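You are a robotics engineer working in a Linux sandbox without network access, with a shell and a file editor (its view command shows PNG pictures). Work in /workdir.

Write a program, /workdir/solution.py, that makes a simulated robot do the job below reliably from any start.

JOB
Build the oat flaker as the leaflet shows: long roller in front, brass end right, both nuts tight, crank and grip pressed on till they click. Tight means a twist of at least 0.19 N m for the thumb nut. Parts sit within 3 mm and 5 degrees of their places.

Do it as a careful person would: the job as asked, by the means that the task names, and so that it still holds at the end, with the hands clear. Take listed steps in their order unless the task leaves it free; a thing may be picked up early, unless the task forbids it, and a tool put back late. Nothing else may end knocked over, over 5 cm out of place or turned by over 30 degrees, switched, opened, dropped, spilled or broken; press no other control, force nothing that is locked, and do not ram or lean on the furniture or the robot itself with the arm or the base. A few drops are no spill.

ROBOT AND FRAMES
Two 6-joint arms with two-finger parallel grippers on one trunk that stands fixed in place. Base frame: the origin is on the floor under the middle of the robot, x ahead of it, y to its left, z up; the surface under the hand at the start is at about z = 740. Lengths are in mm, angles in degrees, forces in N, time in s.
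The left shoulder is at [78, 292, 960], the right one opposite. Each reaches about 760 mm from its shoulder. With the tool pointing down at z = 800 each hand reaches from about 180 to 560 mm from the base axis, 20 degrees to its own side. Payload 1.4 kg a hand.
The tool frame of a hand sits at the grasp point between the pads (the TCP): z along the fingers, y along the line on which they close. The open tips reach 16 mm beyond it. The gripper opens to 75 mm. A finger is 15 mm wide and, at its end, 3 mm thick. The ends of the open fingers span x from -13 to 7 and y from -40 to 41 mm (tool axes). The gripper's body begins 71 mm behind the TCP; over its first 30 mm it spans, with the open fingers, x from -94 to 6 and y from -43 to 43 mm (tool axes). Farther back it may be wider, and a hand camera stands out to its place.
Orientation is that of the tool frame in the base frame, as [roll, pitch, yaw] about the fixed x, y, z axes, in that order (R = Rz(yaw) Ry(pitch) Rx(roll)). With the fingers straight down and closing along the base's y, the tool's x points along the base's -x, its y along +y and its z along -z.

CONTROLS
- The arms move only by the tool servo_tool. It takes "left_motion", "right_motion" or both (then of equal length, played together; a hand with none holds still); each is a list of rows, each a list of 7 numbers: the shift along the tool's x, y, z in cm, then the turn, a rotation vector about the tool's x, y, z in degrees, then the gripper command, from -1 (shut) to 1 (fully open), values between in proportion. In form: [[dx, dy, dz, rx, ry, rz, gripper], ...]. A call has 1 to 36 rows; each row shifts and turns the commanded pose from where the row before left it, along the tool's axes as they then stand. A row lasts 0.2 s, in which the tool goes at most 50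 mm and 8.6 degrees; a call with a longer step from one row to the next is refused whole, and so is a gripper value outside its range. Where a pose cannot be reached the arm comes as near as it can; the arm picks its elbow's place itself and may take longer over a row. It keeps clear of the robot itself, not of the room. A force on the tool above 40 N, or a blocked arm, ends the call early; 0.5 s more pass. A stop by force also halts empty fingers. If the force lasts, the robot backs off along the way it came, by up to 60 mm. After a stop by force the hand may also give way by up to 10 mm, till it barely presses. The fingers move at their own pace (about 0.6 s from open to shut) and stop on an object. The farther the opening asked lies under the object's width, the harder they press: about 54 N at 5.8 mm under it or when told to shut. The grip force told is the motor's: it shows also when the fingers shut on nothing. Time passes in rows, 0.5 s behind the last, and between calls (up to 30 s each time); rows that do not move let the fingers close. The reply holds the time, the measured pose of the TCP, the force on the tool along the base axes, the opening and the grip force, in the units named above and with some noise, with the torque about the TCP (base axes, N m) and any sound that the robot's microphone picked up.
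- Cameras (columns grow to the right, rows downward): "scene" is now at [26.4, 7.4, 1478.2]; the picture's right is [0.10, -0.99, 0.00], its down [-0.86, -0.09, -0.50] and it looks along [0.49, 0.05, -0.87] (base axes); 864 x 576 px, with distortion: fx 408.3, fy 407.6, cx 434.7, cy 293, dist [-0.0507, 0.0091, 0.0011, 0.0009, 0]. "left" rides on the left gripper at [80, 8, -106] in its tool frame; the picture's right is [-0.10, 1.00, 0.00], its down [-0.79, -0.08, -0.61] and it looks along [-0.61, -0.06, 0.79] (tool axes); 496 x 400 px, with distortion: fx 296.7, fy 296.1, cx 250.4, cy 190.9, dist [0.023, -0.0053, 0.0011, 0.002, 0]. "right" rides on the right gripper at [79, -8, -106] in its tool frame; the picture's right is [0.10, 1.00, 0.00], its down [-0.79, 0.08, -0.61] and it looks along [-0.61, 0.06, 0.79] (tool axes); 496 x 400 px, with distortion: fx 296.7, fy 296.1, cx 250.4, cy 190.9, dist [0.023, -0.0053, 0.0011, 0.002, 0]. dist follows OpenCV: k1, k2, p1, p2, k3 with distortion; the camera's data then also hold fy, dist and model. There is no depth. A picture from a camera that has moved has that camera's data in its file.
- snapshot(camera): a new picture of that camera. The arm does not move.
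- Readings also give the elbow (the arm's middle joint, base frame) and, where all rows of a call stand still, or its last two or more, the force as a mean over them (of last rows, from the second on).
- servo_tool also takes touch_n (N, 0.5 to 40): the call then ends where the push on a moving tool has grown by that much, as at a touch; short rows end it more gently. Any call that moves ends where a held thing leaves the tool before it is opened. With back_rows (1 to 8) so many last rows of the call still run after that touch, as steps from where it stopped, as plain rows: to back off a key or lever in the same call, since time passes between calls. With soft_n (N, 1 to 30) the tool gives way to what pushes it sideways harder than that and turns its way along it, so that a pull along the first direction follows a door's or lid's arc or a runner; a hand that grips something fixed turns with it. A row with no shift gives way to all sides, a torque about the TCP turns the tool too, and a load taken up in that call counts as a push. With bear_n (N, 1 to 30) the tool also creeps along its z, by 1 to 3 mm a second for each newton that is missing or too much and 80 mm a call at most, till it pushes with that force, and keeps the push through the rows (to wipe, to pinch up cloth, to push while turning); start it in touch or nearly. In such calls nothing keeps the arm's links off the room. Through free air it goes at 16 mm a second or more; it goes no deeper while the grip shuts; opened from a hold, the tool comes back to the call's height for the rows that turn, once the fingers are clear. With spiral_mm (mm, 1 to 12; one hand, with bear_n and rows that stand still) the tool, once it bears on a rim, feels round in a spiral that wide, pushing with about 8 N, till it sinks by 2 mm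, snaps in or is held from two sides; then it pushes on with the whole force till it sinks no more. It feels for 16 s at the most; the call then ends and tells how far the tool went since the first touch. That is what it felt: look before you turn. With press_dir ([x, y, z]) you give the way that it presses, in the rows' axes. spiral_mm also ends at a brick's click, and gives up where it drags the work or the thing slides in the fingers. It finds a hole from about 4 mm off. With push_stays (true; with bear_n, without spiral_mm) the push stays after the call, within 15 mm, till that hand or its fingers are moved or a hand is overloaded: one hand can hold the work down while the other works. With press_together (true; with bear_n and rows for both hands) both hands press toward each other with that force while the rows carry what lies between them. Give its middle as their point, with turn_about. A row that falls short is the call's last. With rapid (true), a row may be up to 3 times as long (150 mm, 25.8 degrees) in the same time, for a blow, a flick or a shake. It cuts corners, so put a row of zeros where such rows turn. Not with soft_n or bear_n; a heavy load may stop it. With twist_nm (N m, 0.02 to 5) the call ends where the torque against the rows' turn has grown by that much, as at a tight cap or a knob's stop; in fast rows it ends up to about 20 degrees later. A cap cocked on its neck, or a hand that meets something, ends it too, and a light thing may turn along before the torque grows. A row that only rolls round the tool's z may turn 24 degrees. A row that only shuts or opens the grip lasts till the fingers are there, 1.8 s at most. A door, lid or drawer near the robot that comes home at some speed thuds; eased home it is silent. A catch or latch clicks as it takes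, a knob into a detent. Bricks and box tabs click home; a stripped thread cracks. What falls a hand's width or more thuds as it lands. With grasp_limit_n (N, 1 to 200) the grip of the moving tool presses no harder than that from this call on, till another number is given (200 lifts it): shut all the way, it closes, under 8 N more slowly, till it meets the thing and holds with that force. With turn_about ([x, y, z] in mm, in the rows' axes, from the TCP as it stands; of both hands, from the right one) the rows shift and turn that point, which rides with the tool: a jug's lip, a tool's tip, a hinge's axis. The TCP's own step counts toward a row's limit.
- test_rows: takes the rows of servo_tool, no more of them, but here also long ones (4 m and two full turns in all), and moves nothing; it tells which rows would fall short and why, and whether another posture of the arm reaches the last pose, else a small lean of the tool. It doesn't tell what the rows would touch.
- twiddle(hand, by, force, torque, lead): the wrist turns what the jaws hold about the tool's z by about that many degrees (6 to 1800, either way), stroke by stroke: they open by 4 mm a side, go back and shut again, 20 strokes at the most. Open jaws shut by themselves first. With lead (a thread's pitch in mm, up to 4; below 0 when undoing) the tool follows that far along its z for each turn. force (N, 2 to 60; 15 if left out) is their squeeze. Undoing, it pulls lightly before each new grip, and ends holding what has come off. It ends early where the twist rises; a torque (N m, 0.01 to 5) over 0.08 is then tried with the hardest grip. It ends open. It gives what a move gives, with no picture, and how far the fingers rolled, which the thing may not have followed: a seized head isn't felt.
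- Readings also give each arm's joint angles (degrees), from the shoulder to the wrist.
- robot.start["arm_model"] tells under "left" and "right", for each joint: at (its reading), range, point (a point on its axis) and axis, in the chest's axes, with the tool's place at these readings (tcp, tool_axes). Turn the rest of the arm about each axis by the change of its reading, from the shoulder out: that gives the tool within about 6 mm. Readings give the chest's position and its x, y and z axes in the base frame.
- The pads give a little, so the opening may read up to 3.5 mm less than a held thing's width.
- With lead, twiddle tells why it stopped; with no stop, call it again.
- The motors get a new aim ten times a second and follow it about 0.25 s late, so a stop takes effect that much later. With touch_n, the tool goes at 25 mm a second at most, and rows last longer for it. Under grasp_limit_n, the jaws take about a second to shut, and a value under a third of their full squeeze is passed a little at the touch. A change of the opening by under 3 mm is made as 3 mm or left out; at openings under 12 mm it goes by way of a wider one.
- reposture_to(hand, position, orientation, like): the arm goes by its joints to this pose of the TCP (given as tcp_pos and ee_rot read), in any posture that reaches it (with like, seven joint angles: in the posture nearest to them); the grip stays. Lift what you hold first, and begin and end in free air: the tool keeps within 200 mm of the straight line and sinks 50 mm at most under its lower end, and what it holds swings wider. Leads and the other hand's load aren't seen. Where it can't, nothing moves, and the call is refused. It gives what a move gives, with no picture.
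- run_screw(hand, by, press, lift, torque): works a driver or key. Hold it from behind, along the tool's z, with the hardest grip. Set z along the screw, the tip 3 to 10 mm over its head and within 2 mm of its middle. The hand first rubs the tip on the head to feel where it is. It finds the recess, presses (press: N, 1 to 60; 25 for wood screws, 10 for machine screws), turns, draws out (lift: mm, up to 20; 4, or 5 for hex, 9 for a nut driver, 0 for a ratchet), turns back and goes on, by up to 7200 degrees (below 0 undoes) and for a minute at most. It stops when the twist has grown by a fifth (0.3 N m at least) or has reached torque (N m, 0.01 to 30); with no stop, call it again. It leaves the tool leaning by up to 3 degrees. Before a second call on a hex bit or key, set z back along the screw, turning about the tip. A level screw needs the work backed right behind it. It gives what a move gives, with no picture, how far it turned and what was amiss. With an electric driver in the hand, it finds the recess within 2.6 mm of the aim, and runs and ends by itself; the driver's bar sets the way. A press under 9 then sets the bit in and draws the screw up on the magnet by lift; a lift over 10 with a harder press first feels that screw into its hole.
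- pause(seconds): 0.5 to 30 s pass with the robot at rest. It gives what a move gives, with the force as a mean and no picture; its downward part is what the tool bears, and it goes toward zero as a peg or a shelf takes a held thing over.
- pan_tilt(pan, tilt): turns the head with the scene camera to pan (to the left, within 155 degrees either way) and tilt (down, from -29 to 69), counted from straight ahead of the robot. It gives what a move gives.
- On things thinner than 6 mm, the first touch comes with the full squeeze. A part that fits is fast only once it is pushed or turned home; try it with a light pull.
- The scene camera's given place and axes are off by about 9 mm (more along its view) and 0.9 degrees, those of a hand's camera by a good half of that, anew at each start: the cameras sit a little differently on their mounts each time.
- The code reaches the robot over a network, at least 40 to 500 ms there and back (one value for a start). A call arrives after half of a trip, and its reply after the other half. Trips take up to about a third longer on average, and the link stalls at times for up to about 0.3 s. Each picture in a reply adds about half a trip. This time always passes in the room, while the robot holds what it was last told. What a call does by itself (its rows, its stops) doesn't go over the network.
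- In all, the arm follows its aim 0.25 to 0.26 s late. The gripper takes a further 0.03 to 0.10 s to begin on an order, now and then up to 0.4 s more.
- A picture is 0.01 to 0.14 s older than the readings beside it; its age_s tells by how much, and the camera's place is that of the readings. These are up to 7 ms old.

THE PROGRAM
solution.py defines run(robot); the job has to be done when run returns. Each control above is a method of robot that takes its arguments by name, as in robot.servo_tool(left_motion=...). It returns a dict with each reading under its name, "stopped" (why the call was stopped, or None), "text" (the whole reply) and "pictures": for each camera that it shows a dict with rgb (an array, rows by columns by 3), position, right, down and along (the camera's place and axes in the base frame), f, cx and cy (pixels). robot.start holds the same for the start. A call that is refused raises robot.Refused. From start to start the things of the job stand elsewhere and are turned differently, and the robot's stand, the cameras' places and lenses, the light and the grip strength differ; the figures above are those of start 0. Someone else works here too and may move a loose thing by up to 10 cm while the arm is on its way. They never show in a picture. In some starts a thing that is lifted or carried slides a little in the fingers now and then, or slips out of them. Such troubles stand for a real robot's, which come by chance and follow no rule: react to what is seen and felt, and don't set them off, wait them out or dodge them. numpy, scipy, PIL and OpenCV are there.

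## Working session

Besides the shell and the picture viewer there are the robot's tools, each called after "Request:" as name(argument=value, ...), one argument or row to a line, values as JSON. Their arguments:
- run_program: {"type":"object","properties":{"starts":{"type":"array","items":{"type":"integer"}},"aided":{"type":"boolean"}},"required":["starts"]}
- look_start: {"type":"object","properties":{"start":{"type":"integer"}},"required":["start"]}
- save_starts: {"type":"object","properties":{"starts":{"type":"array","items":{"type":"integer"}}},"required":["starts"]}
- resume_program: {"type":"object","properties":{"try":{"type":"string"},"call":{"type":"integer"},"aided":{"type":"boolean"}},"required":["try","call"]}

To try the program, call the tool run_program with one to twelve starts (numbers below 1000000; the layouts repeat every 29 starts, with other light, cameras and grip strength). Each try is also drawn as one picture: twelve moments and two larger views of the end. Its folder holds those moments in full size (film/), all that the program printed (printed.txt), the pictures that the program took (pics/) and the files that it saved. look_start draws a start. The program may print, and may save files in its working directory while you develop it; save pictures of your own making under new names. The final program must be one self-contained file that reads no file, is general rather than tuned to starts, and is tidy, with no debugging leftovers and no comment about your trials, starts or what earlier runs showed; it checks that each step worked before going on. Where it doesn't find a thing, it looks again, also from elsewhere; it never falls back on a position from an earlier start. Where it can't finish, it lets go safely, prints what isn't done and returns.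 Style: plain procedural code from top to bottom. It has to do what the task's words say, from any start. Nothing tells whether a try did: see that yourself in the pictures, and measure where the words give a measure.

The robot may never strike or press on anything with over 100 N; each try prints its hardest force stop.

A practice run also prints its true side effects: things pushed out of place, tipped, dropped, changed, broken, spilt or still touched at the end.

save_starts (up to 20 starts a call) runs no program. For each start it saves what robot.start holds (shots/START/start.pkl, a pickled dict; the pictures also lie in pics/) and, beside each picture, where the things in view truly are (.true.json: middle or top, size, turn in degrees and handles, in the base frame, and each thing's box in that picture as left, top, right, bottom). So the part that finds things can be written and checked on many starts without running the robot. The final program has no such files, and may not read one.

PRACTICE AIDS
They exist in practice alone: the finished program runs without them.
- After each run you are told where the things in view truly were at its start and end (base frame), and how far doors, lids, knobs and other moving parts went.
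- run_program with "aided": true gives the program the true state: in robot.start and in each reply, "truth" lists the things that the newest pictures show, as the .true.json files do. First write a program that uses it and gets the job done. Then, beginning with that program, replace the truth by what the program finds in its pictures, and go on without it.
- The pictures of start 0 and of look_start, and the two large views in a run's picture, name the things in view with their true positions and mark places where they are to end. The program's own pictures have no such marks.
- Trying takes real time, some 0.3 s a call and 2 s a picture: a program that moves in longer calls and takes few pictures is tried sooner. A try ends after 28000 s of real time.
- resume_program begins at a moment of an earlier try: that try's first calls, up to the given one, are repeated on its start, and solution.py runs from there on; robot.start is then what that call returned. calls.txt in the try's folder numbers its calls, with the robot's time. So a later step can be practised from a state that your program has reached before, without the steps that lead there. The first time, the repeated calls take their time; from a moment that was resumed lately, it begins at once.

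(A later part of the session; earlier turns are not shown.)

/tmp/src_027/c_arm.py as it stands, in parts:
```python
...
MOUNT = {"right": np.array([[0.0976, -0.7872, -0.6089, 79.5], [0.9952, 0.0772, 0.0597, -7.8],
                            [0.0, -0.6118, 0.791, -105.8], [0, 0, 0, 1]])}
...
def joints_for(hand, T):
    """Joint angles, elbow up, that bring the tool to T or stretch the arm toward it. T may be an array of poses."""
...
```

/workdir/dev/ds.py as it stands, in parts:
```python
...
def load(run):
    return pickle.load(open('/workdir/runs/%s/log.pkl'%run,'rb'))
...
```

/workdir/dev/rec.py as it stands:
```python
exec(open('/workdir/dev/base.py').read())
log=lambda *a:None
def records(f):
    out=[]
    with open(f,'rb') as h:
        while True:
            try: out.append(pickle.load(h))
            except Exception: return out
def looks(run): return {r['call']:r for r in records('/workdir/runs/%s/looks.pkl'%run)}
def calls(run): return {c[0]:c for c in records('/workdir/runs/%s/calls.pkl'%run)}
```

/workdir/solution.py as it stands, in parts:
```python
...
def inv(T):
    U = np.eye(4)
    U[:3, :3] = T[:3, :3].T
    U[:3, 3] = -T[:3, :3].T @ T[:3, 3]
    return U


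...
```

```bash
cd /workdir && cat src/j_handle.py
```

```text
# ------------------------------------------------------------------ handling parts

IN_HAND = spread((0.4, 0.1, 0.4), (0.15, 0.7, 0.15))
SLID = spread((6.5, 0.4, 6.5), (0.6, 6, 0.6))
LANE = hull_of([box((-40, 220), 80, (0, 60))], 8.0)


def track_held(view, name):
    """Fits a part in the fingers, where it may have slid down."""
    local, down = things[name]["local"], where(things[name]["parent"])[2, :3] * (-1, 0, -1)
    return track(view, name, name, IN_HAND, inv(local), (shift(*14 * down) @ local, SLID))


def is_in_place(robot, hand, name):
    """Looks at a part with a hand's camera. If it is not where it was believed to be, looks for it round there."""
    view, root, point = look(robot, hand), root_of(name), middle_of(name)
    confirm(view, [other for other in near(point, 110) if root_of(other) != root])
    if track_loose(view, root) or shown(view, name) < 70 or things[name]["vouched"] or things[name]["parent"] in HANDS:
        return not turn_about(view, name, 0.25)
    if len(members_of(root)) > 1:
        track_loose(look_at(robot, hand, point, 300), root, 8)
    elif not search(view, name, point, 130) and not search(look_at(robot, hand, point, 300), name, point, 150):
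        belief["phantoms"].append((things[name]["kind"], where(name)))
        lose(name)
    things[name]["vouched"] = things[name]["found"] and np.linalg.norm(middle_of(name) - point) < 3
    return False


def check_place(robot, hand, name):
    if not is_in_place(robot, hand, name):
        raise Mishap("the %s was not where it had been seen" % name)


def examine(robot, name):
    """Looks at a loose part from close by, along its axis, to tell how it lies and which way round."""
    thing, point = things[name], middle_of(name)
    shape, hand = PARTS[thing["kind"]], nearest_hand(point)
    spin = shape["spin"] or 0
    axis, length = where(name)[:3, spin], shape["high"][spin]
    aside = (heading(axis) - heading(point - shoulder(hand)[:3, 3]) + 90) % 180 - 90
    park(robot, OTHER[hand])
    view = look_at(robot, hand, point, 150 + 1.5 * shape["radius"], np.clip(aside, -60, 60) * (abs(axis[2]) < 0.5))
    confirm(view, [other for other in near(point, 110) if other != name])
    thing["fell"], level = True, apply(where(name), shape["points"])[:, 2].min() - TABLE
    if not search(view, name, point, 35, level=level * (level > 14)):
        check_place(robot, hand, name)
    T, reverse = inv(camera_of(view)) @ where(name), where(name) @ shift(*2 * shape["mid"]) @ turn(1, 180)
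    if thing["kind"] == "bearing":
        find_among(view, name, None, [where(name), reverse], spread(1, 1))
    if thing["kind"] in ("grip", "nut"):
        end = length * (inv(T)[spin, 3] > length / 2)
        bore, rim = (np.mean([look_up(view["rgb"][None], 0, pixels(view, apply(T, ring(spin, (0, 0), radius, end)))) for radius in radii])
                     for radii in ((0.7, 1.5, 2.3), (6, 7, 8)))
        log("BORE end", end, "ratio %.2f" % (bore / rim), "eye", inv(T)[:3, 3])
        if (bore < 0.45 * rim) == (end > 0):
            regauge(name, reverse)
    thing["examined"] = True


def outside(hold, T):
    """The pose on a hold's way out from the tool pose T at which the open hand is well clear."""
    hand, world = hold["hand"], surroundings(hold["hand"])
    poses = [shift(*hold["way"] * share) @ T for share in (1.0, 1.5, 2.0, 2.5)]
    rooms = [room(robot_shapes(hand, U, hold["opening"]), world, 15) if slack(hand, U) > 0 else -1 for U in poses]
    return poses[np.argmax(np.array(rooms) - 1.5 * np.arange(4) - 99 * (np.minimum.accumulate(rooms) < 2))]


def reach_for(robot, name, hold, grasp):
    """Brings the open fingers round a part; `grasp` is the tool's pose in the part's frame."""
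    hand = hold["hand"]
    if not arms[OTHER[hand]]["holds"]:
        park(robot, OTHER[hand])
    travel(robot, hand, outside(hold, where(name) @ grasp), hold["opening"])
    arms[hand]["hold"] = hold
    for share in (0.55, 0.0):
        check_place(robot, hand, name)
        T = where(name) @ grasp
        if slack(hand, T) < -2 or room(robot_shapes(hand, T, hold["opening"]), surroundings(hand), 0, TABLE - 1) < -0.5:
            raise Mishap("the %s has to be taken another way" % name)
        settle(robot, hand, shift(*hold["way"] * share) @ T, 3.0 if share else 1.3, 2.0 if share else 1.0)


def draw_back(robot, hold):
    """Opens a hand where it is and draws it back."""
    hand = hold["hand"]
    arms[hand].update(holds=None, span=0.0, exit=outside(hold, where(hand)))
    set_opening(robot, hand, hold["opening"])
    glide(robot, hand, arms[hand]["exit"], 10)
    note_trail(hand)


def note_miss(name, grasp):
    """After a grasp has failed, like ones are shunned. A part that is missed twice running has to be looked for anew."""
    thing, shape = things[name], PARTS[things[name]["kind"]]
    shape["grasps"]["cost"] += [0.8 * (distance < 12 and angle < 35) for distance, angle in (gap(T, grasp) for T in shape["grasps"]["pose"])]
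    loosen(name, 8 * ON_TABLE, upright(where(name), shape["centre"]))
    if thing["missed"] and thing["parent"] not in HANDS:
        lose(name)
    thing["missed"] = not thing["missed"]


def take(robot, name, hold, out, giver=None):
    """Grasps a part and draws it out of its place, or has the other hand give up its hold on it."""
    hand, shape = hold["hand"], PARTS[things[name]["kind"]]
    arm, (grasp, width, fault) = arms[hand], (grasps_of(shape)[key][hold["g"]] for key in ("pose", "width", "fault"))
    regauge(name, nearest_alike(shape, where(name), hold["pose"]))
    reach_for(robot, name, hold, grasp)
    set_opening(robot, hand, 0)
    things[name]["vouched"] = False
    if arm["width"] < 0.3 or fault < LOOSE and not width - 4.5 < arm["width"] < width + 2.5:
        note_miss(name, grasp)
        raise Mishap("the fingers missed the %s" % name)
    things[name]["missed"] = False
    attach(name, hand)
    if fault < LOOSE:
        loosen(name, spread((0.5, 3, 0.5), (3, 1.0, 3)), inv(things[name]["local"]))
        expect(name, inv(grasp), spread((30, 0.25, 30), (0.6, 45, 0.6)), inv(things[name]["local"]))
    else:
        loosen(name, spread(2, 10), inv(things[name]["local"]))
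    arm.update(holds=name, span=width if fault < LOOSE else arm["width"], exit=shift(*out) @ where(hand))
    if giver:
        draw_back(robot, giver)
        park(robot, giver["hand"])
    for _ in range(2):
        if gap(where(hand), arm["exit"])[0] > 6:
            glide(robot, hand, arm["exit"], 8)
            note_trail(hand)
    track_held(look(robot, hand), name)


def set_down(robot, name, hold):
    """Puts the part that a hand holds on the table."""
    hand, shape = hold["hand"], PARTS[things[name]["kind"]]

    def tool(height):
        return shift(z=height) @ hold["pose"] @ inv(things[name]["local"])

    travel(robot, hand, tool(25))
    view = look(robot, hand)
    track_held(view, name)
    confirm(view, near(hold["pose"][:3, 3], 130))
    settle(robot, hand, tool(20), 3.0, 2.0)
    glide(robot, hand, tool(-5), 4)
    offset = apply(where(name), shape["centre"]) - apply(hold["pose"], shape["centre"])
    lay(name, shift(*offset[:2]) @ hold.get("lands", hold["pose"]), 2.0, 3.0)
    things[name].update(fell=True, examined=things[name]["examined"] or not things[name]["fell"] and things[name]["kind"] != "grip")
    draw_back(robot, hold)
    is_in_place(robot, hand, name)


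def way_out(name):
    """How a part is first lifted or drawn out."""
    thing = things[name]
    if thing["parent"]:
        way, free_at = thing["out"]
        return way * max((free_at - where(name)[:3, 3]) @ way, 20)
    return Z * (45 if thing["kind"] in ("long", "short") else 25)


def hand_over(robot, name, finals):
    """Gets a part into one of the final holds by way of the other hand. Returns that hold, or None if there is no such way."""
    start = stance(name, where(name), way_out(name))
    holds = meeting(name, start, finals)
    if not holds:
        return None
    first, giver, taker, final = holds
    take(robot, name, first, start["out"])
    for move in (travel, settle):
        move(robot, giver["hand"], giver["pose"] @ inv(things[name]["local"]))
        if not track_held(look(robot, giver["hand"]), name):
            loosen(name, 4 * IN_HAND, inv(things[name]["local"]))
    take(robot, name, taker, 0 * Z, giver)
    return final


def move_aside(robot, names, finals=(), turn_over=False):
    """Puts the first of these parts that can be moved down elsewhere. Returns whether there was one."""
    for name in names:
        start = stance(name, where(name), way_out(name))
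        holds = stopover(name, start, finals, turn_over)
        if holds:
            take(robot, name, holds[0], start["out"])
            set_down(robot, name, holds[1])
            return True
    return False


def in_the_way(shape, poses, berth):
    return [name for name in loose_things() if name not in ("base", "leaflet")
            and min(clearance(shape, T, PARTS[things[name]["kind"]], where(name), berth) for T in poses) < berth]


def clear(robot, shape, T, but):
    """Keeps a room free from now on, and moves all loose parts but one out of it. Returns how many were moved."""
    belief["reserved"].append((shape, T))
    return sum(move_aside(robot, [name]) for name in in_the_way(shape, [T], 1) if name not in (but, *FIXTURES))


def uncover(robot, name):
    """Clears a lane from a part toward the nearer shoulder. Returns whether anything was moved."""
    point = middle_of(name)
    moved = clear(robot, LANE, shift(*point[:2], TABLE) @ turn(2, heading(shoulder(nearest_hand(point))[:3, 3] - point)), name)
    belief["reserved"].pop()
    return moved > 0


def put_away(robot, hand):
    """Puts down what a hand holds, wherever that can be done with the grasp that it has."""
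    name, g = arms[hand]["holds"], arms[hand]["hold"]["g"]
    shape = PARTS[things[name]["kind"]]
    poses, crowding = spare_poses(name)
    for k, in ranked(hold_costs(shape, poses, [arms[hand]["hold"]]) + crowding, 60):
        hold = is_free(name, poses[k]) and checked_hold(stance(name, poses[k]), HANDS.index(hand), g)
        if hold:
            return set_down(robot, name, hold)
    raise Mishap("there is no room to put the %s down" % name)


def recover(robot):
    """Takes both hands out of the work and empties them."""
    for hand in HANDS[::-1]:
        arm = arms[hand]
        if not arm["holds"] and arm["opening"] < 5:
            set_opening(robot, hand, arm["hold"]["opening"])
        goal, arm["exit"] = arm["exit"], None
        if goal is not None and gap(where(hand), goal)[0] > 8:
            glide(robot, hand, goal, 6)
    for hand, arm in arms.items():
        if arm["holds"]:
            park(robot, OTHER[hand])
            put_away(robot, hand)


def spare(kind):
    """The parts of a kind that are still to be placed; one that is partly in its place comes before all others."""
    names = [name for name, thing in things.items() if thing["kind"] == kind and thing["found"] and not thing["placed"]]
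    if not names:
        raise Mishap("no %s is to be seen" % kind)
    return [name for name in names if things[name]["parent"]] or names


def fetch(robot, kind, pose, out, **wishes):
    """Takes a part of a kind so that it can be brought to a pose. Returns its name and the hold at that pose.

    A hold in which the hand's camera looks past the work is only taken where no other can be had."""
    sighted = True
    for _ in range(10):
        names = sorted(spare(kind), key=lambda name: np.linalg.norm(middle_of(name) - pose[:3, 3]))
        unsure = [name for name in names if not things[name]["examined"] and not things[name]["parent"]]
        for name in names:
            if name in unsure and (things[name]["fell"] or kind == "grip"):
                examine(robot, name)
            start, end = stance(name, where(name), way_out(name)), stance(name, pose, out, fine=True, sighted=sighted, **wishes)
            holds = common_grasp(start, end)
            if holds:
                take(robot, name, holds[0], start["out"])
                return name, holds[1]
        finals, unsure = varied_holds(end), [name for name in unsure if not things[name]["examined"]]
        if finals and move_aside(robot, names, finals):
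            continue
        if unsure:
            examine(robot, unsure[0])
            continue
        hold = hand_over(robot, names[0], finals)
        if hold:
            return names[0], hold
        sighted = not sighted
        if sighted and not (move_aside(robot, names, turn_over=True) or uncover(robot, names[0]) or move_aside(robot, names)):
            break
    raise Mishap("no %s can be held as needed" % kind)


# ------------------------------------------------------------------ fitting parts together

PLAY = dict(long=spread((0.5, 0.05, 0.05), 0.05), crank=spread((0.5, 0.05, 0.05), (2, 0.1, 0.1)))


def fetch_for(robot, kind, host, seat, gates, out=Z, home=1.2, **wishes):
    """Takes a part for a seat on a host. Returns how it has to be fitted there.

    `out` leads away from the seat. The gates are the heights over it of the rims that the part has to be lined up with.
    Under the height `home` the part is in. It may stray from its way by `leeway`, and is pushed with `push` where it catches."""
    name, hold = fetch(robot, kind, where(host) @ seat, where(host)[:3, :3] @ out * (gates[0] + 22), **wishes)
    return dict(name=name, hand=hold["hand"], hold=hold, host=host, local=seat @ hold["like"], out=out, gates=gates, home=home,
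                leeway=5.0, push=3.5)


def tool_over(fit, height):
    return where(fit["host"]) @ shift(*fit["out"] * height) @ fit["local"] @ inv(things[fit["name"]]["local"])


def offset_of(fit):
    return apply(inv(where(fit["host"])), where(fit["name"])[:3, 3]) - fit["local"][:3, 3]


def height_of(fit):
    return offset_of(fit) @ fit["out"]


def is_astray(fit):
    """Whether a part has gone beside its way."""
    return np.linalg.norm(np.cross(offset_of(fit), fit["out"])) > fit["leeway"]


def inward(fit):
    return -where(fit["host"])[:3, :3] @ fit["out"]


def inspect(robot, fit):
    """Looks at a held part and at the work, with the other hand's camera too if the hand's own does not show both well.
    Returns whether the part was seen."""
    hand, name = fit["hand"], fit["name"]
    view = look(robot, hand)
    held, work = track_held(view, name), track_loose(view, "base")
    if fit["host"] in PLAY:
        track(view, fit["host"], fit["host"], PLAY[fit["host"]], EYE)
    if not (held and work and sum(shown(view, member) for member in members_of("base")) > 230):
        view = look_at(robot, OTHER[hand], where(name)[:3, 3], 250)
        track_loose(view, "base")
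        held |= track_held(view, name)
        park(robot, OTHER[hand])
    return held


def lead(robot, fit, heights, push=0.0, aside=0.0, rock=0.0, swivel=0.0):
    """Aims the part at these heights over its seat, one a row, with a push behind it.

    So that it finds its fit, it is meanwhile stirred with a fading force, and rocked and swivelled by some degrees."""
    hand, way = fit["hand"], inward(fit)
    axes = frame(where(fit["name"])[:3, 3], np.cross(way, X if abs(way[0]) < 0.7 else Y), way)
    phases, rows = dice.uniform(0, 2 * np.pi, 7), []
    for k, height in enumerate(heights):
        wave = np.sin(2 * np.pi * k / np.array([6.1, 4.6, 8.3, 6.9, 9.7, 5.3, 4.0]) + phases) * (k < len(heights) - 1)
        start = min(1, (k + 1) / 3)
        stir = start * (1 - 0.5 * k / len(heights)) * wave[:5] * (aside, aside, rock, rock, swivel)
        T = axes @ twist(spread(0, stir[2:])) @ inv(axes) @ tool_over(fit, height)
        force = axes[:3, :3] @ (*stir[:2], start * push)
        rows.append(bearing_on(hand, T, axes[:3, 3], force) + 1.3 * FRICTION * np.r_[wave[[5, 6, 6]], 0, 0, 0])
    play_joints(robot, {hand: rows})


def line_up(robot, fit, height):
    """Holds the part still, by sight, straight before its seat."""
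    hand = fit["hand"]
    for _ in range(4):
        settle(robot, hand, tool_over(fit, height), tries=1)
        inspect(robot, fit)
        off = untwist(inv(where(fit["name"])) @ where(fit["host"]) @ shift(*fit["out"] * height_of(fit)) @ fit["local"])
        if np.linalg.norm(off[:3]) < 1.1 and np.degrees(np.linalg.norm(off[3:])) < 0.8:
            return


def slide_on(robot, fit):
    """Leads a part on toward its seat, stirring it where it catches. Returns whether it came so far that it can be let go."""
    stalls, lowest = 0, np.inf
    while stalls < 3 and height_of(fit) > fit["home"] and not is_astray(fit):
        before = height_of(fit)
        lowest, gate = min(lowest, before), next((k for k, gate in enumerate(fit["gates"]) if abs(before - gate) < 2.5), None)
        if not stalls:
            goal = max(-2, before - 24, *[gate - 5 for gate in fit["gates"] if gate < before + 2])
            pace = np.clip((before - goal) / 9, 1, 3)
            lead(robot, fit, np.r_[np.arange(before - pace, goal, -pace), goal, goal, goal])
            stalls = int(before - height_of(fit) < max(1.5, min(before - goal - 3, 12)))
            continue
        if gate is None:
            lead(robot, fit, [before - 1] * 16, fit["push"] + 1.5 * (stalls - 1), 1.8, 1.2 * stalls, 1)
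        else:
            lead(robot, fit, [before - 1] * 20, fit["push"], 1.2 + 0.6 * stalls, 2.0 * (stalls - 1) * (gate > 0), 2)
        stalls = 0 if lowest - height_of(fit) > 2.2 else stalls + 1
    relax(robot, fit["hand"])
    inspect(robot, fit)
    return height_of(fit) < max(fit["home"] + 1.3, fit["gates"][-1] - 6) and not is_astray(fit)


def slide_in(robot, fit):
    """Leads a part past its gates to its seat. If it sticks or goes astray, draws it back and tries anew."""
    hand, gate = fit["hand"], fit["gates"][0]
    for _ in range(8):
        if height_of(fit) > gate - 2.5:
            line_up(robot, fit, gate + 4)
        if slide_on(robot, fit):
            return
        if is_astray(fit):
            glide(robot, hand, shift(*inward(fit) * (height_of(fit) - gate - 9)) @ where(hand), 6)
        else:
            lead(robot, fit, height_of(fit) + np.array([2, 4, 6, 8, 8]))
    things[fit["name"]].update(examined=False, fell=True)
    raise Mishap("the %s would not go in" % fit["name"])


def insert(robot, fit):
    """Carries a held part to its seat and sets it in. One that slips out close by is taken to have dropped in."""
    name, hand, gate = fit["name"], fit["hand"], fit["gates"][0]
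    travel(robot, hand, tool_over(fit, gate + 22))
    if not inspect(robot, fit):
        raise Mishap("the %s has shifted in the fingers" % name)
    try:
        settle(robot, hand, tool_over(fit, gate + 8), tries=1)
        slide_in(robot, fit)
    except Mishap:
        if things[name]["found"]:
            raise
        things[name]["found"] = True


def let_go(robot, fit):
    """Leaves a part on its host."""
    things[fit["name"]]["out"] = -inward(fit), where(fit["name"])[:3, 3] + inward(fit) * (height_of(fit) - fit["gates"][0] - 22)
    attach(fit["name"], fit["host"])
    draw_back(robot, fit["hold"])


def find_among(view, name, host, poses, sd, least=0.45):
    """Believes a part to have that one of several poses on a host which fits the picture best; the first is favoured.
    Returns whether it is seen there; if not, the belief stays as it was."""
    before, cov, covers, fits = dict(things[name]), belief["cov"], covers_for(view, name), []
    for k, local in enumerate(poses):
        belief["cov"] = cov.copy()
        put(name, host, local, sd)
        fit = judged(view, name, covers)
        fits.append((fit["trust"] + 0.02 * (k == 0), fit, local, belief["cov"]))
    _, fit, things[name]["local"], belief["cov"] = max(fits, key=lambda found: found[0])
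    if fit["trust"] > least:
        take_fit(fit, fit["slope"])
        return True
    things[name].update(before)
    belief["cov"] = cov
    return False


def find_askew(views, name, host, poses):
    """Believes a part to have the pose, widely round one of these, that fits all pictures best. Returns whether it is seen there."""
    def fits(local, sd):
        put(name, host, local, sd)
        return [judged(view, name, covers_for(view, name)) for view in views]

    found = [inv(where(host)) @ camera_of(view) @ fit["pose"]
             for local in poses for view, fit in zip(views, fits(local, spread(6, 6))) if fit["trust"] > 0.5]
    best = max(found + poses[:1], key=lambda local: sum(fit["trust"] for fit in fits(local, spread(1.5, 1.5))))
    return sum(find_among(view, name, host, [best], spread(1.5, 1.5), 0.5) for view in views) > 1


def views_of(robot, hand, name):
    """Pictures of a part on the work: from where a hand is and then, as long as more are asked for, from round about."""
    point = middle_of(name)
    for eye, aside in ((hand, None), (hand, 0), (OTHER[hand], 0), (hand, 45 * SIDE[hand])):
        if aside is not None:
            park(robot, OTHER[eye])
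        view = look(robot, eye) if aside is None else look_at(robot, eye, point, 250, aside)
        track_loose(view, "base", but=name)
        yield view


def spot_on(robot, hand, name, poses, sd):
    """Finds a part on the base in one of these poses."""
    if not any(find_among(view, name, "base", poses, sd) for view in views_of(robot, hand, name)):
        lose(name)
        raise Mishap("the %s is not where it was left" % name)


def check_seated(robot, hand, name, seat, out):
    """Makes sure by sight that a part that was let go sits in its seat. If it does not, finds how it sits."""
    host, left, views, doubts = things[name]["parent"], things[name]["local"], [], 0
    seat = nearest_alike(PARTS[things[name]["kind"]], seat, left)
    raised = [shift(*out * height) @ seat for height in (0, 3, 6, 12, 20, 28, 36)]
    for view in views_of(robot, hand, name):
        views.append(dict(view, rides="base", mount=inv(where("base")) @ camera_of(view)))
        if find_among(view, name, host, raised[:4] + [left], spread(0.6, 0.7)):
            distance, angle = gap(things[name]["local"], seat)
            if distance < 2.4 and angle < 4:
                expect(name, seat, spread(0.5, 0.5))
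                things[name]["placed"] = True
                return
            doubts += 1
            if doubts > 1:
                break
    if not find_askew(views, name, host, [left] + raised):
        lose(name)
    raise Mishap("the %s does not sit in its place" % name)
```

```bash
cd /workdir && cat > /tmp/cams.py <<'E'
import sys,glob,json,numpy as np
ns={}; exec(open('/workdir/solution.py').read(),ns); globals().update(ns)
R=sys.argv[1]; a,b=int(sys.argv[2]),int(sys.argv[3])
np.set_printoptions(precision=0,suppress=True,linewidth=200)
for f in sorted(glob.glob('/workdir/runs/%s/pics/*.json'%R),key=lambda f:int(f.split('/')[-1].split('_')[0])):
    n,c=f.split('/')[-1][:-5].split('_'); n=int(n)
    if not a<=n<=b or c=='scene': continue
    d=json.load(open(f)); C=np.eye(4); C[:3,:3]=np.array([d['right'],d['down'],d['along']]).T; C[:3,3]=d['position']
    T=C@inv(MOUNT[c]); print(n,c,T[:3,3],'z',T[:3,2]*100,'q',joints_for(c,T))
E
python3 /tmp/cams.py 027_start192 440 560; python3 /tmp/cams.py 027_start192 750 800; cat src/c_arm.py; cat dev/oor.py
```

```text
442 left [410. 143. 913.] z [ 26.   2. -96.] q [-25.  22.  79.  66.  -7. -25.]
448 left [412. 142. 878.] z [ 27.   2. -96.] q [-25.  24.  84.  58.  -7. -25.]
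452 left [399. 142. 920.] z [ 26.   2. -97.] q [-25.  20.  81.  67.  -7. -25.]
456 left [721. 457. 804.] z [ 56.  57. -60.] q [ 10.  68.  42.  22. -27. -88.]
458 left [732. 469. 784.] z [ 56.  58. -59.] q [ 11.  75.  35.  22. -28. -88.]
462 left [745. 484. 794.] z [ 56.  58. -60.] q [ 12.  82.  17.  33. -27. -86.]
464 left [521. 300. 795.] z [ 10. -78. -61.] q [14. 70. 35. 83. 52. 36.]
469 left [513. 336. 800.] z [ 12. -79. -60.] q [19. 73. 29. 92. 52. 42.]
471 left [498. 279. 822.] z [   0.    0. -100.] q [-3. 54. 47. 78. -0. -0.]
472 left [498. 279. 822.] z [   0.    0. -100.] q [-3. 54. 47. 78. -0. -0.]
474 left [518. 267. 788.] z [ 73.  -8. -68.] q [ -6.  32. 111. -10.   0.  21.]
476 left [535. 261. 780.] z [ 74.  -9. -67.] q [ -7.  36. 108. -12.   0.  21.]
482 left [550. 261. 782.] z [ 73.  -9. -68.] q [ -6.  38. 102.  -7.   0.  21.]
484 left [465. 612. 804.] z [ 70.  67. -23.] q [  42.   58.  116.  -70.   -2. -104.]
490 left [552. 265. 792.] z [ 72.   1. -70.] q [-5. 37. 99. -1. -4. -4.]
495 left [529. 258. 797.] z [ 71.   1. -70.] q [ -6.  32. 105.  -3.  -5.  -5.]
499 left [524. 252. 796.] z [ 72.  19. -67.] q [-13.  34. 105.  -3. -20.   0.]
502 left [538. 255. 779.] z [ 72.  19. -67.] q [-12.  38. 102.  -5. -20.   1.]
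508 left [558. 262. 788.] z [ 72.  19. -67.] q [-11.  40.  96.  -1. -18.   2.]
510 left [463. 612. 800.] z [ 69.  69. -22.] q [  41.   60.  115.  -73.   -3. -106.]
515 left [552. 266. 791.] z [ 72.   0. -69.] q [ -5.  37. 100.  -3.  -4.  -4.]
521 left [528. 256. 793.] z [ 74.  -0. -67.] q [ -7.  33. 108.  -8.  -5.  -5.]
526 left [525. 254. 798.] z [ 72.  19. -67.] q [-13.  33. 105.  -3. -20.   0.]
529 left [540. 253. 779.] z [ 72.  19. -67.] q [-12.  39. 101.  -4. -20.   1.]
534 left [558. 259. 788.] z [ 72.  19. -67.] q [-11.  40.  96.  -1. -19.   2.]
536 left [466. 613. 802.] z [ 70.  68. -21.] q [  42.   60.  115.  -72.   -3. -106.]
541 left [554. 267. 784.] z [ 72.  -0. -70.] q [-5. 38. 99. -3. -3. -5.]
547 left [527. 255. 792.] z [ 73.  -1. -68.] q [ -7.  33. 108.  -8.  -5.  -6.]
551 left [526. 253. 794.] z [ 72.  20. -67.] q [-13.  34. 104.  -3. -21.  -0.]
553 left [537. 254. 775.] z [ 72.  19. -67.] q [-12.  39. 102.  -5. -20.   1.]
559 left [557. 260. 792.] z [ 72.  19. -66.] q [-11.  39.  97.  -1. -19.   2.]
750 left [463. 615. 800.] z [ 70.  69. -21.] q [  42.   61.  115.  -73.   -3. -106.]
754 left [556. 268. 785.] z [ 72.  -0. -69.] q [-4. 38. 99. -3. -3. -5.]
759 left [530. 254. 793.] z [ 73.  -1. -68.] q [ -7.  33. 107.  -7.  -4.  -6.]
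763 left [528. 251. 793.] z [ 72.  19. -67.] q [-13.  35. 104.  -3. -20.   0.]
765 left [538. 251. 776.] z [ 72.  19. -67.] q [-13.  39. 101.  -4. -20.   1.]
769 left [555. 259. 785.] z [ 72.  19. -67.] q [-11.  40.  97.  -1. -19.   2.]
771 left [462. 610. 802.] z [ 70.  68. -23.] q [  42.   58.  116.  -71.   -3. -104.]


# ------------------------------------------------------------------ the arms

DOWN = turn(1, 180)
UPPER_ARM, FOREARM, WRIST = 264.0, 252.2, 74.0
TOOL = shift(44.0, 0, 166.3)
JOINT_AXES = (2, 1, 1, 1, 0, 2)
LINKS = (None, shift(20), shift(z=UPPER_ARM), shift(z=FOREARM), shift(z=WRIST), EYE)
JOINT_LOW = np.array([-125, -70, 16, -69, -83, -113.0])
JOINT_HIGH = np.array([125, 113, 150, 97, 83, 113.0])
STIFFNESS = np.radians([80, 80, 80, 10, 10, 10]) * 1000
FRICTION = np.array([0.25, 0.45, -0.45, 0.3, 0.25, 0.2])
MOUNT = {"right": np.array([[0.0976, -0.7872, -0.6089, 79.5], [0.9952, 0.0772, 0.0597, -7.8],
                            [0.0, -0.6118, 0.791, -105.8], [0, 0, 0, 1]])}
MOUNT["left"] = np.diag([1, -1, 1, 1.0]) @ MOUNT["right"] @ np.diag([-1, 1, 1, 1.0])


def shoulder(hand):
    return shift(60, 300 * SIDE[hand], 960)


def chain(hand, q):
    """The frames of the six joints and of the tool."""
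    frames, T = [], shoulder(hand)
    for link, axis, angle in zip(LINKS, JOINT_AXES, q):
        T = (T if link is None else T @ link) @ turn(axis, angle)
        frames.append(T)
    return frames + [T @ TOOL]


def joints_for(hand, T):
    """Joint angles, elbow up, that bring the tool to T or stretch the arm toward it. T may be an array of poses."""
    x, y, z = (T[..., k, 3] - T[..., k, :3] @ TOOL[:3, 3] - shoulder(hand)[k, 3] for k in range(3))
    yaw = np.arctan2(y, x)
    c, s = np.cos(yaw), np.sin(yaw)
    across = [c * T[..., 1, k] - s * T[..., 0, k] for k in range(3)]
    pitch = np.arctan2(c * T[..., 0, 2] + s * T[..., 1, 2], T[..., 2, 2])
    out, up = np.hypot(x, y) - 20 - WRIST * np.sin(pitch), z - WRIST * np.cos(pitch)
    elbow = np.arccos(np.clip((out ** 2 + up ** 2 - UPPER_ARM ** 2 - FOREARM ** 2) / (2 * UPPER_ARM * FOREARM), -1, 1))
    lift = np.arctan2(out, up) - np.arctan2(FOREARM * np.sin(elbow), UPPER_ARM + FOREARM * np.cos(elbow))
    swing, roll = -np.arcsin(np.clip(across[2], -1, 1)), np.arctan2(across[0], across[1])
    return wrap(np.degrees(np.stack([yaw, lift, elbow, pitch - lift - elbow, swing, roll], -1)))


FINGER_SECTIONS = ((16.0, -5.0, 6.3, 3.0), (0.0, -18.5, 7.2, 5.0), (-13.0, -30.0, 7.8, 7.0),
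                   (-42.0, -62.0, 8.5, 19.0), (-56.0, -94.0, 9.0, 25.0), (-70.0, -94.0, 9.0, 26.0))


def finger_shape(side):
    cuts = [[(x, side * y, z) for x in (back, front) for y in (0, thick)] for z, back, front, thick in FINGER_SECTIONS]
    return hull_of([solid(a + b) for a, b in zip(cuts, cuts[1:])], 3.0)


FINGERS = {side: finger_shape(side) for side in (1, -1)}
PALM = hull_of([box((-95, 9), 46, (-101, -68)), rod(2, (-44, 0), 32, (-200, -101), n=12)], 6.0)
LENS = hull_of([box(17, 17, (-30, 4))], 6.0)
STALK = hull_of([solid([(x + a, y, z + b) for x, z in ((-15, -150), (85, -120)) for a, b in ((0, 0), (3, 12), (1, -6))
                        for y in (-14, 14)])], 6.0)
WRIST_MOTOR = hull_of([rod(0, (0, 0), 34, (-36, 98), n=12)], 8.0)
WRIST_LINK = hull_of([box((-38, 70), 40, (-36, 45))], 8.0)
FOREARM_LINK = hull_of([box((-45, 35), 32, (0, FOREARM))], 12.0)
UPPER_LINK = hull_of([box(45, 45, (-40, UPPER_ARM + 40))], 30.0)


def finger_shapes(T, width):
    return [(FINGERS[side], T @ shift(y=side * width / 2), 0.0) for side in FINGERS]


def robot_shapes(hand, T, width):
    """The solid parts of a hand and its arm, each with its pose and the berth it is given."""
    frames = chain(hand, joints_for(hand, T))
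    return finger_shapes(T, width) + [
        (PALM, T, 4.0), (LENS, T @ MOUNT[hand], 5.0), (STALK, T, 5.0), (WRIST_LINK, frames[3] @ turn(2, 180), 10.0),
        (WRIST_MOTOR, frames[3] @ shift(z=WRIST) @ turn(2, 180), 10.0), (FOREARM_LINK, frames[2], 10.0)]
exec(open('/workdir/dev/rec.py').read())
import re
CASES=[]
for f in sorted(glob.glob('runs/0[12]*/log.txt')):
    run=f.split('/')[1]; C=None
    for l in open(f):
        if 'CALL' in l and 'out of reach' in l:
            try: C=C or calls(run)
            except Exception: continue
            c=int(l.split()[0]); h='left' if 'left hand out' in l else 'right'
            if c not in C: continue
            r=C[c][3]; T=pose(r,h); CASES.append((run,c,h,T,r))
            print(run,c,h,re.search(r'\(row \d+: (.*?)\)',l).group(1)[:70],'| tcp',T[:3,3].round(),'z',T[:3,2].round(1),'x',T[:3,0].round(1),'q',np.round(joints_for(h,T)),'cam',(T@MOUNT[h])[:3,3].round(),'other',np.round(r[OTHER[h]+'_tcp_pos']))
```

```bash
cd /workdir && cat src/h_plan.py
```

```text
# ------------------------------------------------------------------ choosing how to hold a part

PAD_POINTS = (((-5, 0), 0.0), ((-1.5, 7), 0.2), ((0.5, 13), 0.7), ((4.3, 13.4), 1.1), ((-3.3, 13.4), 1.1))
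STANDOFF = 45.0


def grasps_of(shape):
    """All ways to pinch a part: the tool's pose in the part's frame, the width, and how poor a hold it is."""
    if "grasps" not in shape:
        rows = []
        for centre, axis, width, fault in shape["pinches"]:
            across = np.cross(axis, X if abs(axis[0]) < 0.7 else Y)
            across = -Z if abs(axis[2]) < 0.01 else across
            lever = shape["centre"] - centre
            poor = fault + 0.008 * np.linalg.norm(lever) + 0.012 * abs(np.cross(lever, Z) @ axis)
            for side in BOTH:
                for angle in range(0, 360, 15):
                    for (x, z), shallow in PAD_POINTS:
                        rows.append((frame(centre, side * axis, across) @ turn(1, angle) @ shift(-x, 0, -z), width, poor + shallow, fault))
        shape["grasps"] = dict(zip(("pose", "width", "cost", "fault"), map(np.array, zip(*rows))), fits={})
    return shape["grasps"]


def openings_for(width):
    return [min(75.0, max(width + more, 13.0)) for more in (16, 10, 6)]


def self_fit(shape, g):
    """The openings with which the hand is clear of the part itself in this grasp."""
    grasps = grasps_of(shape)
    if g not in grasps["fits"]:
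        world, T = bounded([(shape, EYE, 0.0)]), grasps["pose"][g]
        body = [(PALM, T, 3.0), (LENS, T @ MOUNT["left"], 12.0)]
        good = room(body, world, 1.0, -1e6) >= 1 and all(
            room(finger_shapes(T, grasps["width"][g] + more), world, need, -1e6) >= need for more, need in ((3, 0.5), (6, 2.0)))
        grasps["fits"][g] = [width for width in openings_for(grasps["width"][g])
                             if good and room(finger_shapes(T, width), world, 1.2, -1e6) >= 1.2]
    return grasps["fits"][g]


def pose_cost(hand, T, width, ways=()):
    """How awkward tool poses are for a hand, with these shifts of them; infinite if out of reach or in the table."""
    spare = slack(hand, T)
    for way in ways:
        spare = np.minimum(spare, slack(hand, shift(*way) @ T) + 1)
    tips = T[..., 2, 3] + 16 * T[..., 2, 2] + np.minimum(-5 * T[..., 2, 0], 6.3 * T[..., 2, 0]) - np.abs(T[..., 2, 1]) * (width / 2 + 6)
    body = T[..., 2, 3] + (T[..., 2, :3] @ LOW_POINTS[hand].T).min(-1)
    gaze = T[..., 2, :3] @ MOUNT[hand][:3, 2]
    cost = 3.0 / (1 + np.maximum(spare, 0) / 4) + 0.5 * (1 + T[..., 2, 2]) + 0.05 * np.maximum(TABLE + 25 - body, 0) + 2 * np.maximum(gaze + 0.3, 0)
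    return np.where((spare > 0.5) & (tips > TABLE + 0.8) & (body > TABLE + 3) & (T[..., 2, 2] < 0.1), cost, np.inf)


def access(hand, T, openings, world):
    """An opening and a straight way out from the tool pose T, past all things, or None."""
    up = Z - T[2, 1] * T[:3, 1]
    for opening in openings:
        if room(robot_shapes(hand, T, opening), world, 0.7) < 0.7:
            continue
        for way in (-T[:3, 2], up - T[:3, 2], up):
            way = way * STANDOFF / (np.linalg.norm(way) + 1e-9)
            if slack(hand, shift(*way) @ T) > 0 and all(
                    room(robot_shapes(hand, shift(*way * share) @ T, opening), world, need) >= need
                    for share, need in ((1.0, 5.0), (0.2, 0.7), (0.45, 0.7), (0.7, 1.5))):
                return opening, way
    return None


def stance(name, pose, out=25 * Z, fine=False, sighted=False, likes=None):
    """The costs of all grasps on a part at a pose that it leaves or reaches along `out`, by hand, like pose and grasp.
    They may be limited to fine ones, and to those in which the hand's camera looks down."""
    shape = PARTS[things[name]["kind"]]
    grasps, likes = grasps_of(shape), shape["alike"] if likes is None else likes
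    T = (pose @ likes)[:, None] @ grasps["pose"]
    cost = np.array([pose_cost(hand, T, grasps["width"], (out,)) for hand in HANDS])
    if fine:
        cost[:, :, grasps["fault"] >= ROUGH] = np.inf
    if sighted:
        cost[:, T[..., 2, :3] @ MOUNT["left"][:3, 2] > 0] = np.inf
    worlds = [surroundings(hand, (name,), PARKED[OTHER[hand]]) for hand in HANDS]
    return dict(shape=shape, pose=pose, likes=likes, out=out, tools=T, cost=cost, worlds=worlds, known={})


def checked_hold(at, h, g):
    """The cheapest way for a hand to take a grasp without touching anything else, or None."""
    if (h, g) not in at["known"]:
        at["known"][h, g] = None
        shape, hand, openings = at["shape"], HANDS[h], self_fit(at["shape"], g)
        for v in np.argsort(at["cost"][h, :, g])[:8] if openings else ():
            if not np.isfinite(at["cost"][h, v, g]):
                break
            T, width, pose = at["tools"][v, g], grasps_of(shape)["width"][g], at["pose"] @ at["likes"][v]
            cramped = 4 - room(finger_shapes(T, width - 1), at["worlds"][h], 4.0, TABLE - 2)
            found = cramped < 2.5 and access(hand, T, openings, bounded(at["worlds"][h]["items"] + [(shape, pose, 0.0)]))
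            shares = np.linspace(0, 1, 2 + int(np.linalg.norm(at["out"]) / 25))[1:]
            if found and all(room(robot_shapes(hand, shift(*at["out"] * share) @ T, width), at["worlds"][h], 0.7) >= 0.7 for share in shares):
                cost = at["cost"][h, v, g] + 0.06 * (width + 16 - found[0]) + 0.5 * cramped
                at["known"][h, g] = dict(hand=hand, g=g, like=at["likes"][v], opening=found[0], way=found[1], cost=cost, pose=pose)
                break
    return at["known"][h, g]


def ranked(cost, most):
    order = np.argsort(cost, axis=None)[:most]
    return [np.unravel_index(k, cost.shape) for k in order[np.isfinite(cost.ravel()[order])]]


def common_grasp(start, end):
    """The best grasp that is good both where a part is and where it goes."""
    own = grasps_of(start["shape"])["cost"]
    cost = start["cost"].min(1) + end["cost"].min(1) + own
    best, least = None, np.inf
    for h, g in ranked(cost, 900):
        if cost[h, g] >= least - 0.1:
            break
        holds = checked_hold(end, h, g) and (checked_hold(start, h, g), checked_hold(end, h, g))
        if holds and holds[0] and holds[0]["cost"] + holds[1]["cost"] + own[g] < least:
            best, least = holds, holds[0]["cost"] + holds[1]["cost"] + own[g]
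    return best


def varied_holds(at, most=60):
    """Good holds on a part, for each direction from which a hand can come a deep one and a shallow one."""
    grasps, found = grasps_of(at["shape"]), {}
    for h, g in ranked(at["cost"].min(1) + grasps["cost"], 1200):
        key = (h, g % len(PAD_POINTS) < 2, *np.round(grasps["pose"][g, :3, 1:3].ravel(), 2))
        if key not in found and len(found) < most and checked_hold(at, h, g):
            found[key] = checked_hold(at, h, g)
    return list(found.values())


def hold_costs(shape, poses, holds):
    """For each pose of a part, the cost of the best of these holds there."""
    grasps, best = grasps_of(shape), np.full(len(poses), np.inf)
    for hold in holds:
        T = poses[:, None] @ (shape["alike"] @ grasps["pose"][hold["g"]])
        cost = pose_cost(hold["hand"], T, grasps["width"][hold["g"]], (25 * Z,)).min(1)
        best = np.minimum(best, cost + hold["cost"] + grasps["cost"][hold["g"]])
    return best


def only(at, holds):
    """A stance limited to the grasps of these holds."""
    cost = np.full_like(at["cost"], np.inf)
    for hold in holds:
        h = HANDS.index(hold["hand"])
        cost[h, :, hold["g"]] = at["cost"][h, :, hold["g"]] + hold["cost"]
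    return cost


def spare_poses(name):
    """Poses in which a part could be put down, clear of all else and of the room that is kept for the work, and how crowded each is."""
    shape = PARTS[things[name]["kind"]]
    spots = np.array([(x, y, TABLE) for x in range(260, 640, 12) for y in range(-560, 620, 12)], float)
    apart = 25 - (spots[:, :2] @ belief["bench"][:, :2].T + belief["bench"][:, 2]).max(1) * 2
    for other, T in known_shapes(name) + belief["reserved"]:
        P = apply(inv(T), spots + (0, 0, 10))
        apart = np.minimum(apart, np.linalg.norm(P - np.clip(P, other["low"], other["high"]), axis=1) - 0.12 * other["high"][2])
    apart -= min(shape["radius"], np.linalg.norm(shape["points"] - shape["centre"], axis=1).max())
    far = np.hypot(spots[:, 0] - 60, np.abs(spots[:, 1]) - 300)
    crowding, kept = 0.03 * np.maximum(40 - apart, 0) + 0.004 * np.maximum(far - 400, 0) + 0.02 * np.maximum(290 - far, 0), []
    for k in np.argsort(crowding):
        if len(kept) < 70 and apart[k] > -0.25 * shape["radius"] and all(np.linalg.norm(spots[k] - spots[j]) > 28 + apart[k] / 2 for j in kept):
            kept.append(k)
    rests = shape["rests"][1:] if things[name]["kind"] in ("long", "short") else shape["rests"]
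    rows = [(shift(*spots[k]) @ turn(2, yaw) @ rest, crowding[k] + 0.7 * max(r + 1 - shape["usual"], 0))
            for r, rest in enumerate(rests) for k in kept for yaw in range(0, 360 // len(shape["twins"]), 30)]
    return np.reshape([row[0] for row in rows], (-1, 4, 4)), np.array([row[1] for row in rows])


def is_free(name, pose):
    return all(clearance(PARTS[things[name]["kind"]], pose, other, T, 14.0) >= 14 for other, T in known_shapes(name) + belief["reserved"])


def leaning(shape, poses, axis, angle):
    """Poses of a part that is tipped about one of its own axes, so little that it falls back when let go. Others lie in the table."""
    tipped = [poses @ shift(*shape["centre"]) @ turn(axis, share * angle) @ shift(*-shape["centre"]) for share in (1, 1.3)]
    low, lower = ((T[:, 2, :3] @ shape["points"].T).min(1) + T[:, 2, 3] for T in tipped)
    tipped[0][:, 2, 3] += np.where(lower < low - 0.05, TABLE + 1 - low, -500)
    return tipped[0]


def stopover(name, start, finals, turn_over):
    """A grasp and a spare pose for a part: one from which it can be taken into a final hold, or one on another side.

    Where the hand cannot tilt far enough to set it down flat, it is let go leaning."""
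    shape, firsts = start["shape"], varied_holds(start, 90)
    poses, cost = spare_poses(name)
    cost += 0.002 * np.linalg.norm(poses[:, :3, 3] - start["pose"][:3, 3], axis=1)
    if finals:
        cost += hold_costs(shape, poses, finals)
    if turn_over:
        cost[((shape["alike"][:, :3, :3] @ start["pose"][2, :3]) @ poses[:, 2, :3].T).max(0) > 0.9] = np.inf
    poses, cost = poses[np.isfinite(cost)], cost[np.isfinite(cost)]
    for puts in [poses] + [leaning(shape, poses, axis, 20 * side) for axis in range(3) for side in BOTH if finals or turn_over]:
        for k, in ranked(hold_costs(shape, puts, firsts) + cost, 40):
            there = is_free(name, poses[k]) and stance(name, puts[k])
            holds = there and common_grasp(start, dict(there, cost=only(there, firsts)))
            there = holds and stance(name, poses[k])
            if holds and (not finals or varied_holds(dict(there, cost=only(there, finals)), 1)):
                return holds[0], dict(holds[1], lands=poses[k] @ holds[1]["like"])
    return None


def meeting(name, start, finals):
    """A way to pass a part from hand to hand into one of the final holds.

    Returns the giver's holds where the part lies and in the air, and the taker's holds in the air and at the end."""
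    shape = start["shape"]
    grasps, world = grasps_of(shape), surroundings("left", (name,), PARKED["right"])
    spots = dice.uniform((290, -220, 830), (460, 260, 1080), (12000, 3))
    apart = np.linalg.norm(spots[:, None] - np.clip(spots[:, None], world["low"], world["high"]), axis=2).min(1)
    poses = np.array([frame(spot, np.cross(way, other), way) @ shift(*-shape["centre"])
                      for spot, (way, other) in zip(spots, dice.normal(size=(len(spots), 2, 3)))])[apart > 45 + shape["radius"]]
    costs, pairs = {}, []
    for first, final in itertools.product(varied_holds(start), finals):
        if first["hand"] != final["hand"] and grasps["fault"][first["g"]] < LOOSE:
            A = grasps["pose"][first["g"]]
            pairs += [(sum(hold["cost"] + grasps["cost"][hold["g"]] for hold in (first, final)) + facing, first, final, v)
                      for v, facing in enumerate((shape["alike"] @ grasps["pose"][final["g"]])[:, :3, 2] @ A[:3, 2]) if facing < 0.3]
    for _, first, final, v in sorted(pairs, key=lambda pair: pair[0])[:1500]:
        holds, likes = (first, final), (EYE, shape["alike"][v])
        tools = [like @ grasps["pose"][hold["g"]] for hold, like in zip(holds, likes)]
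        widths = [grasps["width"][hold["g"]] for hold in holds]
        if room(finger_shapes(tools[0], widths[0]), bounded(finger_shapes(tools[1], widths[1])), 5, -1e6) < 5:
            continue
        keys = [(hold["hand"], hold["g"], k * v) for k, hold in enumerate(holds)]
        for key, T, width in zip(keys, tools, widths):
            if key not in costs:
                costs[key] = pose_cost(key[0], poses @ T, width)
        for k, in ranked(costs[keys[0]] + costs[keys[1]] + 0.004 * poses[:, 2, 3], 3):
            aloft = []
            for hold, like, T, other, width in zip(holds, likes, tools, tools[::-1], widths[::-1]):
                there = bounded(surroundings(hold["hand"], (name,), poses[k] @ other, width)["items"] + [(shape, poses[k], 0.0)])
                found = access(hold["hand"], poses[k] @ T, self_fit(shape, hold["g"])[:2], there)
                if not found:
                    break
                aloft.append(dict(hold, opening=found[0], way=found[1], pose=poses[k] @ like))
            if len(aloft) == 2:
                return first, *aloft, final
    return None
```

```bash
cd /workdir && export OMP_NUM_THREADS=1 OPENBLAS_NUM_THREADS=1 && python3 - <<'E'
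import pickle,glob
s=pickle.load(open(sorted(glob.glob('shots/*/start.pkl'))[0],'rb'))
m=s['arm_model']['left']
print(m)
E
timeout 500 python3 dev/oor.py 2>&1 | sed -e 's/ z \[.*\] q / q /' -e 's/ other .*//' | cut -c1-230 | tail -50
```

```text
{'at': [24.66, 5.67, 0.0, 87.58, 86.67, 89.78, 24.65], 'range': [[-148.0, 173.0], [-88.0, 118.0], [0.0, 0.0], [2.0, 175.0], [-88.0, 88.0], [2.0, 178.0], [-118.0, 118.0]], 'point': [[60.0, 300.0, -40.9], [78.2, 291.6, 0.0], [78.2, 291.6, 0.0], [101.9, 280.8, 262.7], [327.2, 177.3, 308.7], [363.2, 160.8, 234.8], [327.3, 177.1, 199.4]], 'axis': [[0.0, 0.0, -1.0], [0.4173, 0.9088, 0.0], [0.0, 0.0, 0.0], [0.4173, 0.9088, 0.0], [0.4173, 0.9088, 0.0], [0.9088, -0.4173, 0.0014], [0.0003, 0.004, 1.0]], 'slides': [False, False, False, False, False, False, False], 'tcp': [283.3, 176.6, 68.4], 'tool_axes': [[-1.0, 0.0002, 0.0003], [0.0002, 1.0, -0.004], [-0.0003, -0.004, -1.0]]}
014_start0 17 left the arm would meet the
020_start0 523 left joint 6 at its end (1 is at the shoulder | tcp [408. 152. 900.] q [-29.  24.  80.  80.  -1. 118.] cam [ 485.  184. 1003.]
020_start0 524 left joint 6 at its end (1 is at the shoulder | tcp [408. 152. 900.] q [-29.  24.  80.  80.  -1. 118.] cam [ 484.  184. 1003.]
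020_start0 643 left joint 6 at its end (1 is at the shoulder | tcp [416. 157. 912.] q [-28.  29.  70.  89.   0. 118.] cam [ 499.  189. 1011.]
020_start0 644 left joint 6 at its end (1 is at the shoulder | tcp [416. 156. 912.] q [-28.  29.  70.  89.  -0. 118.] cam [ 499.  188. 1011.]
020_start12 542 left joint 6 at its end (1 is at the shoulder | tcp [400. 144. 899.] q [-29.  24.  79.  82.   3. 118.] cam [481. 182. 997.]
020_start12 746 right the arm can't take that pose from this posture; short by 0.0 mm and 6. | tcp [ 284. -351.  763.] q [ 13.  17. 143.  11.  50.  71.] cam [ 222. -234.  770.]
020_start12 747 right the arm would meet the robot's body; short by 4.0 mm and 0.0 degrees | tcp [ 227. -366.  758.] q [ 13.  15. 150.  12.  50.  73.] cam [ 168. -247.  767.]
020_start12 748 right the arm would meet the robot's body; short by 13.0 mm and 1.0 degrees | tcp [ 225. -371.  760.] q [ 11.  14. 150.  13.  50.  70.] cam [ 166. -252.  771.]
020_start12 749 right the arm would meet the robot's body; short by 20.0 mm and 3.0 degrees | tcp [ 225. -371.  760.] q [ 11.  14. 150.  13.  50.  70.] cam [ 167. -252.  771.]
020_start12 750 right the arm would meet the robot's body; short by 21.0 mm and 4.0 degrees | tcp [ 225. -371.  760.] q [ 11.  14. 150.  13.  50.  70.] cam [ 167. -252.  771.]
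020_start12 751 right the arm would meet the robot's body; short by 18.0 mm and 2.0 degrees | tcp [ 226. -371.  760.] q [ 11.  14. 150.  13.  50.  70.] cam [ 167. -252.  771.]
020_start20 537 left joint 6 at its end (1 is at the shoulder | tcp [404.  81. 900.] q [-38.  31.  70.  83.  -0. 118.] cam [ 485.  102. 1003.]
020_start20 538 left joint 6 at its end (1 is at the shoulder | tcp [404.  81. 900.] q [-38.  31.  70.  83.  -0. 118.] cam [ 485.  101. 1003.]
020_start22 468 left the arm would meet the robot's body; short by 6.0 mm and 2.0 degrees | tcp [218. 322. 873.] q [  7.  -7. 123.  67.  -0.   4.] cam [144. 326. 982.]
020_start6 517 left joint 6 at its end (1 is at the shoulder | tcp [402. 124. 905.] q [-32.  20.  84.  74.   2. 117.] cam [ 474.  163. 1009.]
020_start6 955 left the arm would meet the robot's body; short by 4.0 mm and 1.0 degrees | tcp [228. 334. 871.] q [ 12. -10. 125.  62.   1.   1.] cam [143. 328. 973.]
020_start6 1050 left the arm would meet the robot's body; short by 8.0 mm and 2.0 degrees | tcp [229. 330. 871.] q [ 10. -10. 125.  62.   0.   1.] cam [144. 325. 972.]
020_start6 1182 left the arm would meet the robot's body; short by 8.0 mm and 2.0 degrees | tcp [227. 328. 873.] q [ 10. -10. 124.  63.   0.   1.] cam [143. 324. 976.]
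021_start17 179 left the arm would meet the robot's body; short by 16.0 mm and 2.0 degrees | tcp [324.  65. 849.] q [-56.   7. 135. -10. -39. -33.] cam [194.  87. 835.]
021_start17 184 left the arm would meet the robot's body; short by 18.0 mm and 3.0 degrees | tcp [325.  62. 850.] q [-56.   7. 135. -11. -40. -33.] cam [195.  84. 835.]
021_start17 188 left the arm would meet the robot's body; short by 14.0 mm and 2.0 degrees | tcp [325.  61. 851.] q [-57.   8. 135. -12. -41. -33.] cam [195.  82. 834.]
021_start28 607 left the arm would meet the robot's body; short by 4.0 mm and 1.0 degrees | tcp [224. 334. 868.] q [  8.  -9. 125.  62.  -3.   4.] cam [142. 332. 972.]
021_start28 742 left joint 4 at its end (1 is at the shoulder | tcp [ 121.  393. 1107.] q [ 64. -46.  89. 101.  11.  24.] cam [  19.  318. 1146.]
022_start33 271 right joint 4 at its end (1 is at the shoulder | tcp [ 524. -120.  784.] q [   9.   79.   15.  101.  -52. -108.] cam [ 576. -242.  782.]
022_start33 272 right joint 4 at its end (1 is at the shoulder | tcp [ 520. -125.  782.] q [   8.   79.   16.  102.  -52. -108.] cam [ 572. -247.  779.]
022_start45 1101 right the arm would meet the robot's body; short by 3.0 mm and 1.0 degrees | tcp [300.  16. 853.] q [ 77.  36. 113. -16.  69. -30.] cam [197. -66. 861.]
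022_start45 1103 right joint 5 at its end (1 is at the shoulder | tcp [319. -32. 901.] q [ 73.  35. 107.   2.  87. -20.] cam [195. -78. 890.]
024_start98 925 left the arm would meet the robot's body; short by 8.0 mm and 0.0 degrees | tcp [237.  73. 831.] q [-64.  14. 113.  45. -13.  30.] cam [220. 155. 935.]
024_start99 342 right the arm would meet the robot's body; short by 4.0 mm and 0.0 degrees | tcp [323.  20. 882.] q [ 66.  17. 110.  15.  53.  53.] cam [192.  20. 862.]
024_start99 343 right the arm would meet the robot's body; short by 4.0 mm and 1.0 degrees | tcp [323.  20. 882.] q [ 66.  17. 110.  16.  53.  53.] cam [192.  20. 862.]
026_start150 1031 left the arm would meet the robot's body; short by 3.0 mm and 0.0 degrees | tcp [244.  95. 815.] q [-62.  13. 120.  37. -15.  30.] cam [219. 178. 916.]
026_start152 1013 right the arm would meet the robot's body; short by 7.0 mm and 1.0 degrees | tcp [ 161.   34. 1489.] q [ 84.  -9.  44.  35.  10. -56.] cam [ 201.  -66. 1412.]
026_start152 1091 left the arm would meet the robot's body; short by 4.0 mm and 0.0 degrees | tcp [238.  49. 830.] q [-66.  18. 108.  45. -15.  27.] cam [217. 131. 932.]
026_start156 143 left the arm would meet the robot's body; short by 23.0 mm and 4.0 degrees | tcp [ 115.  -90. 1542.] q [-83.  16.  52. -61.   7.  42.] cam [ 191. -122. 1438.]
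```

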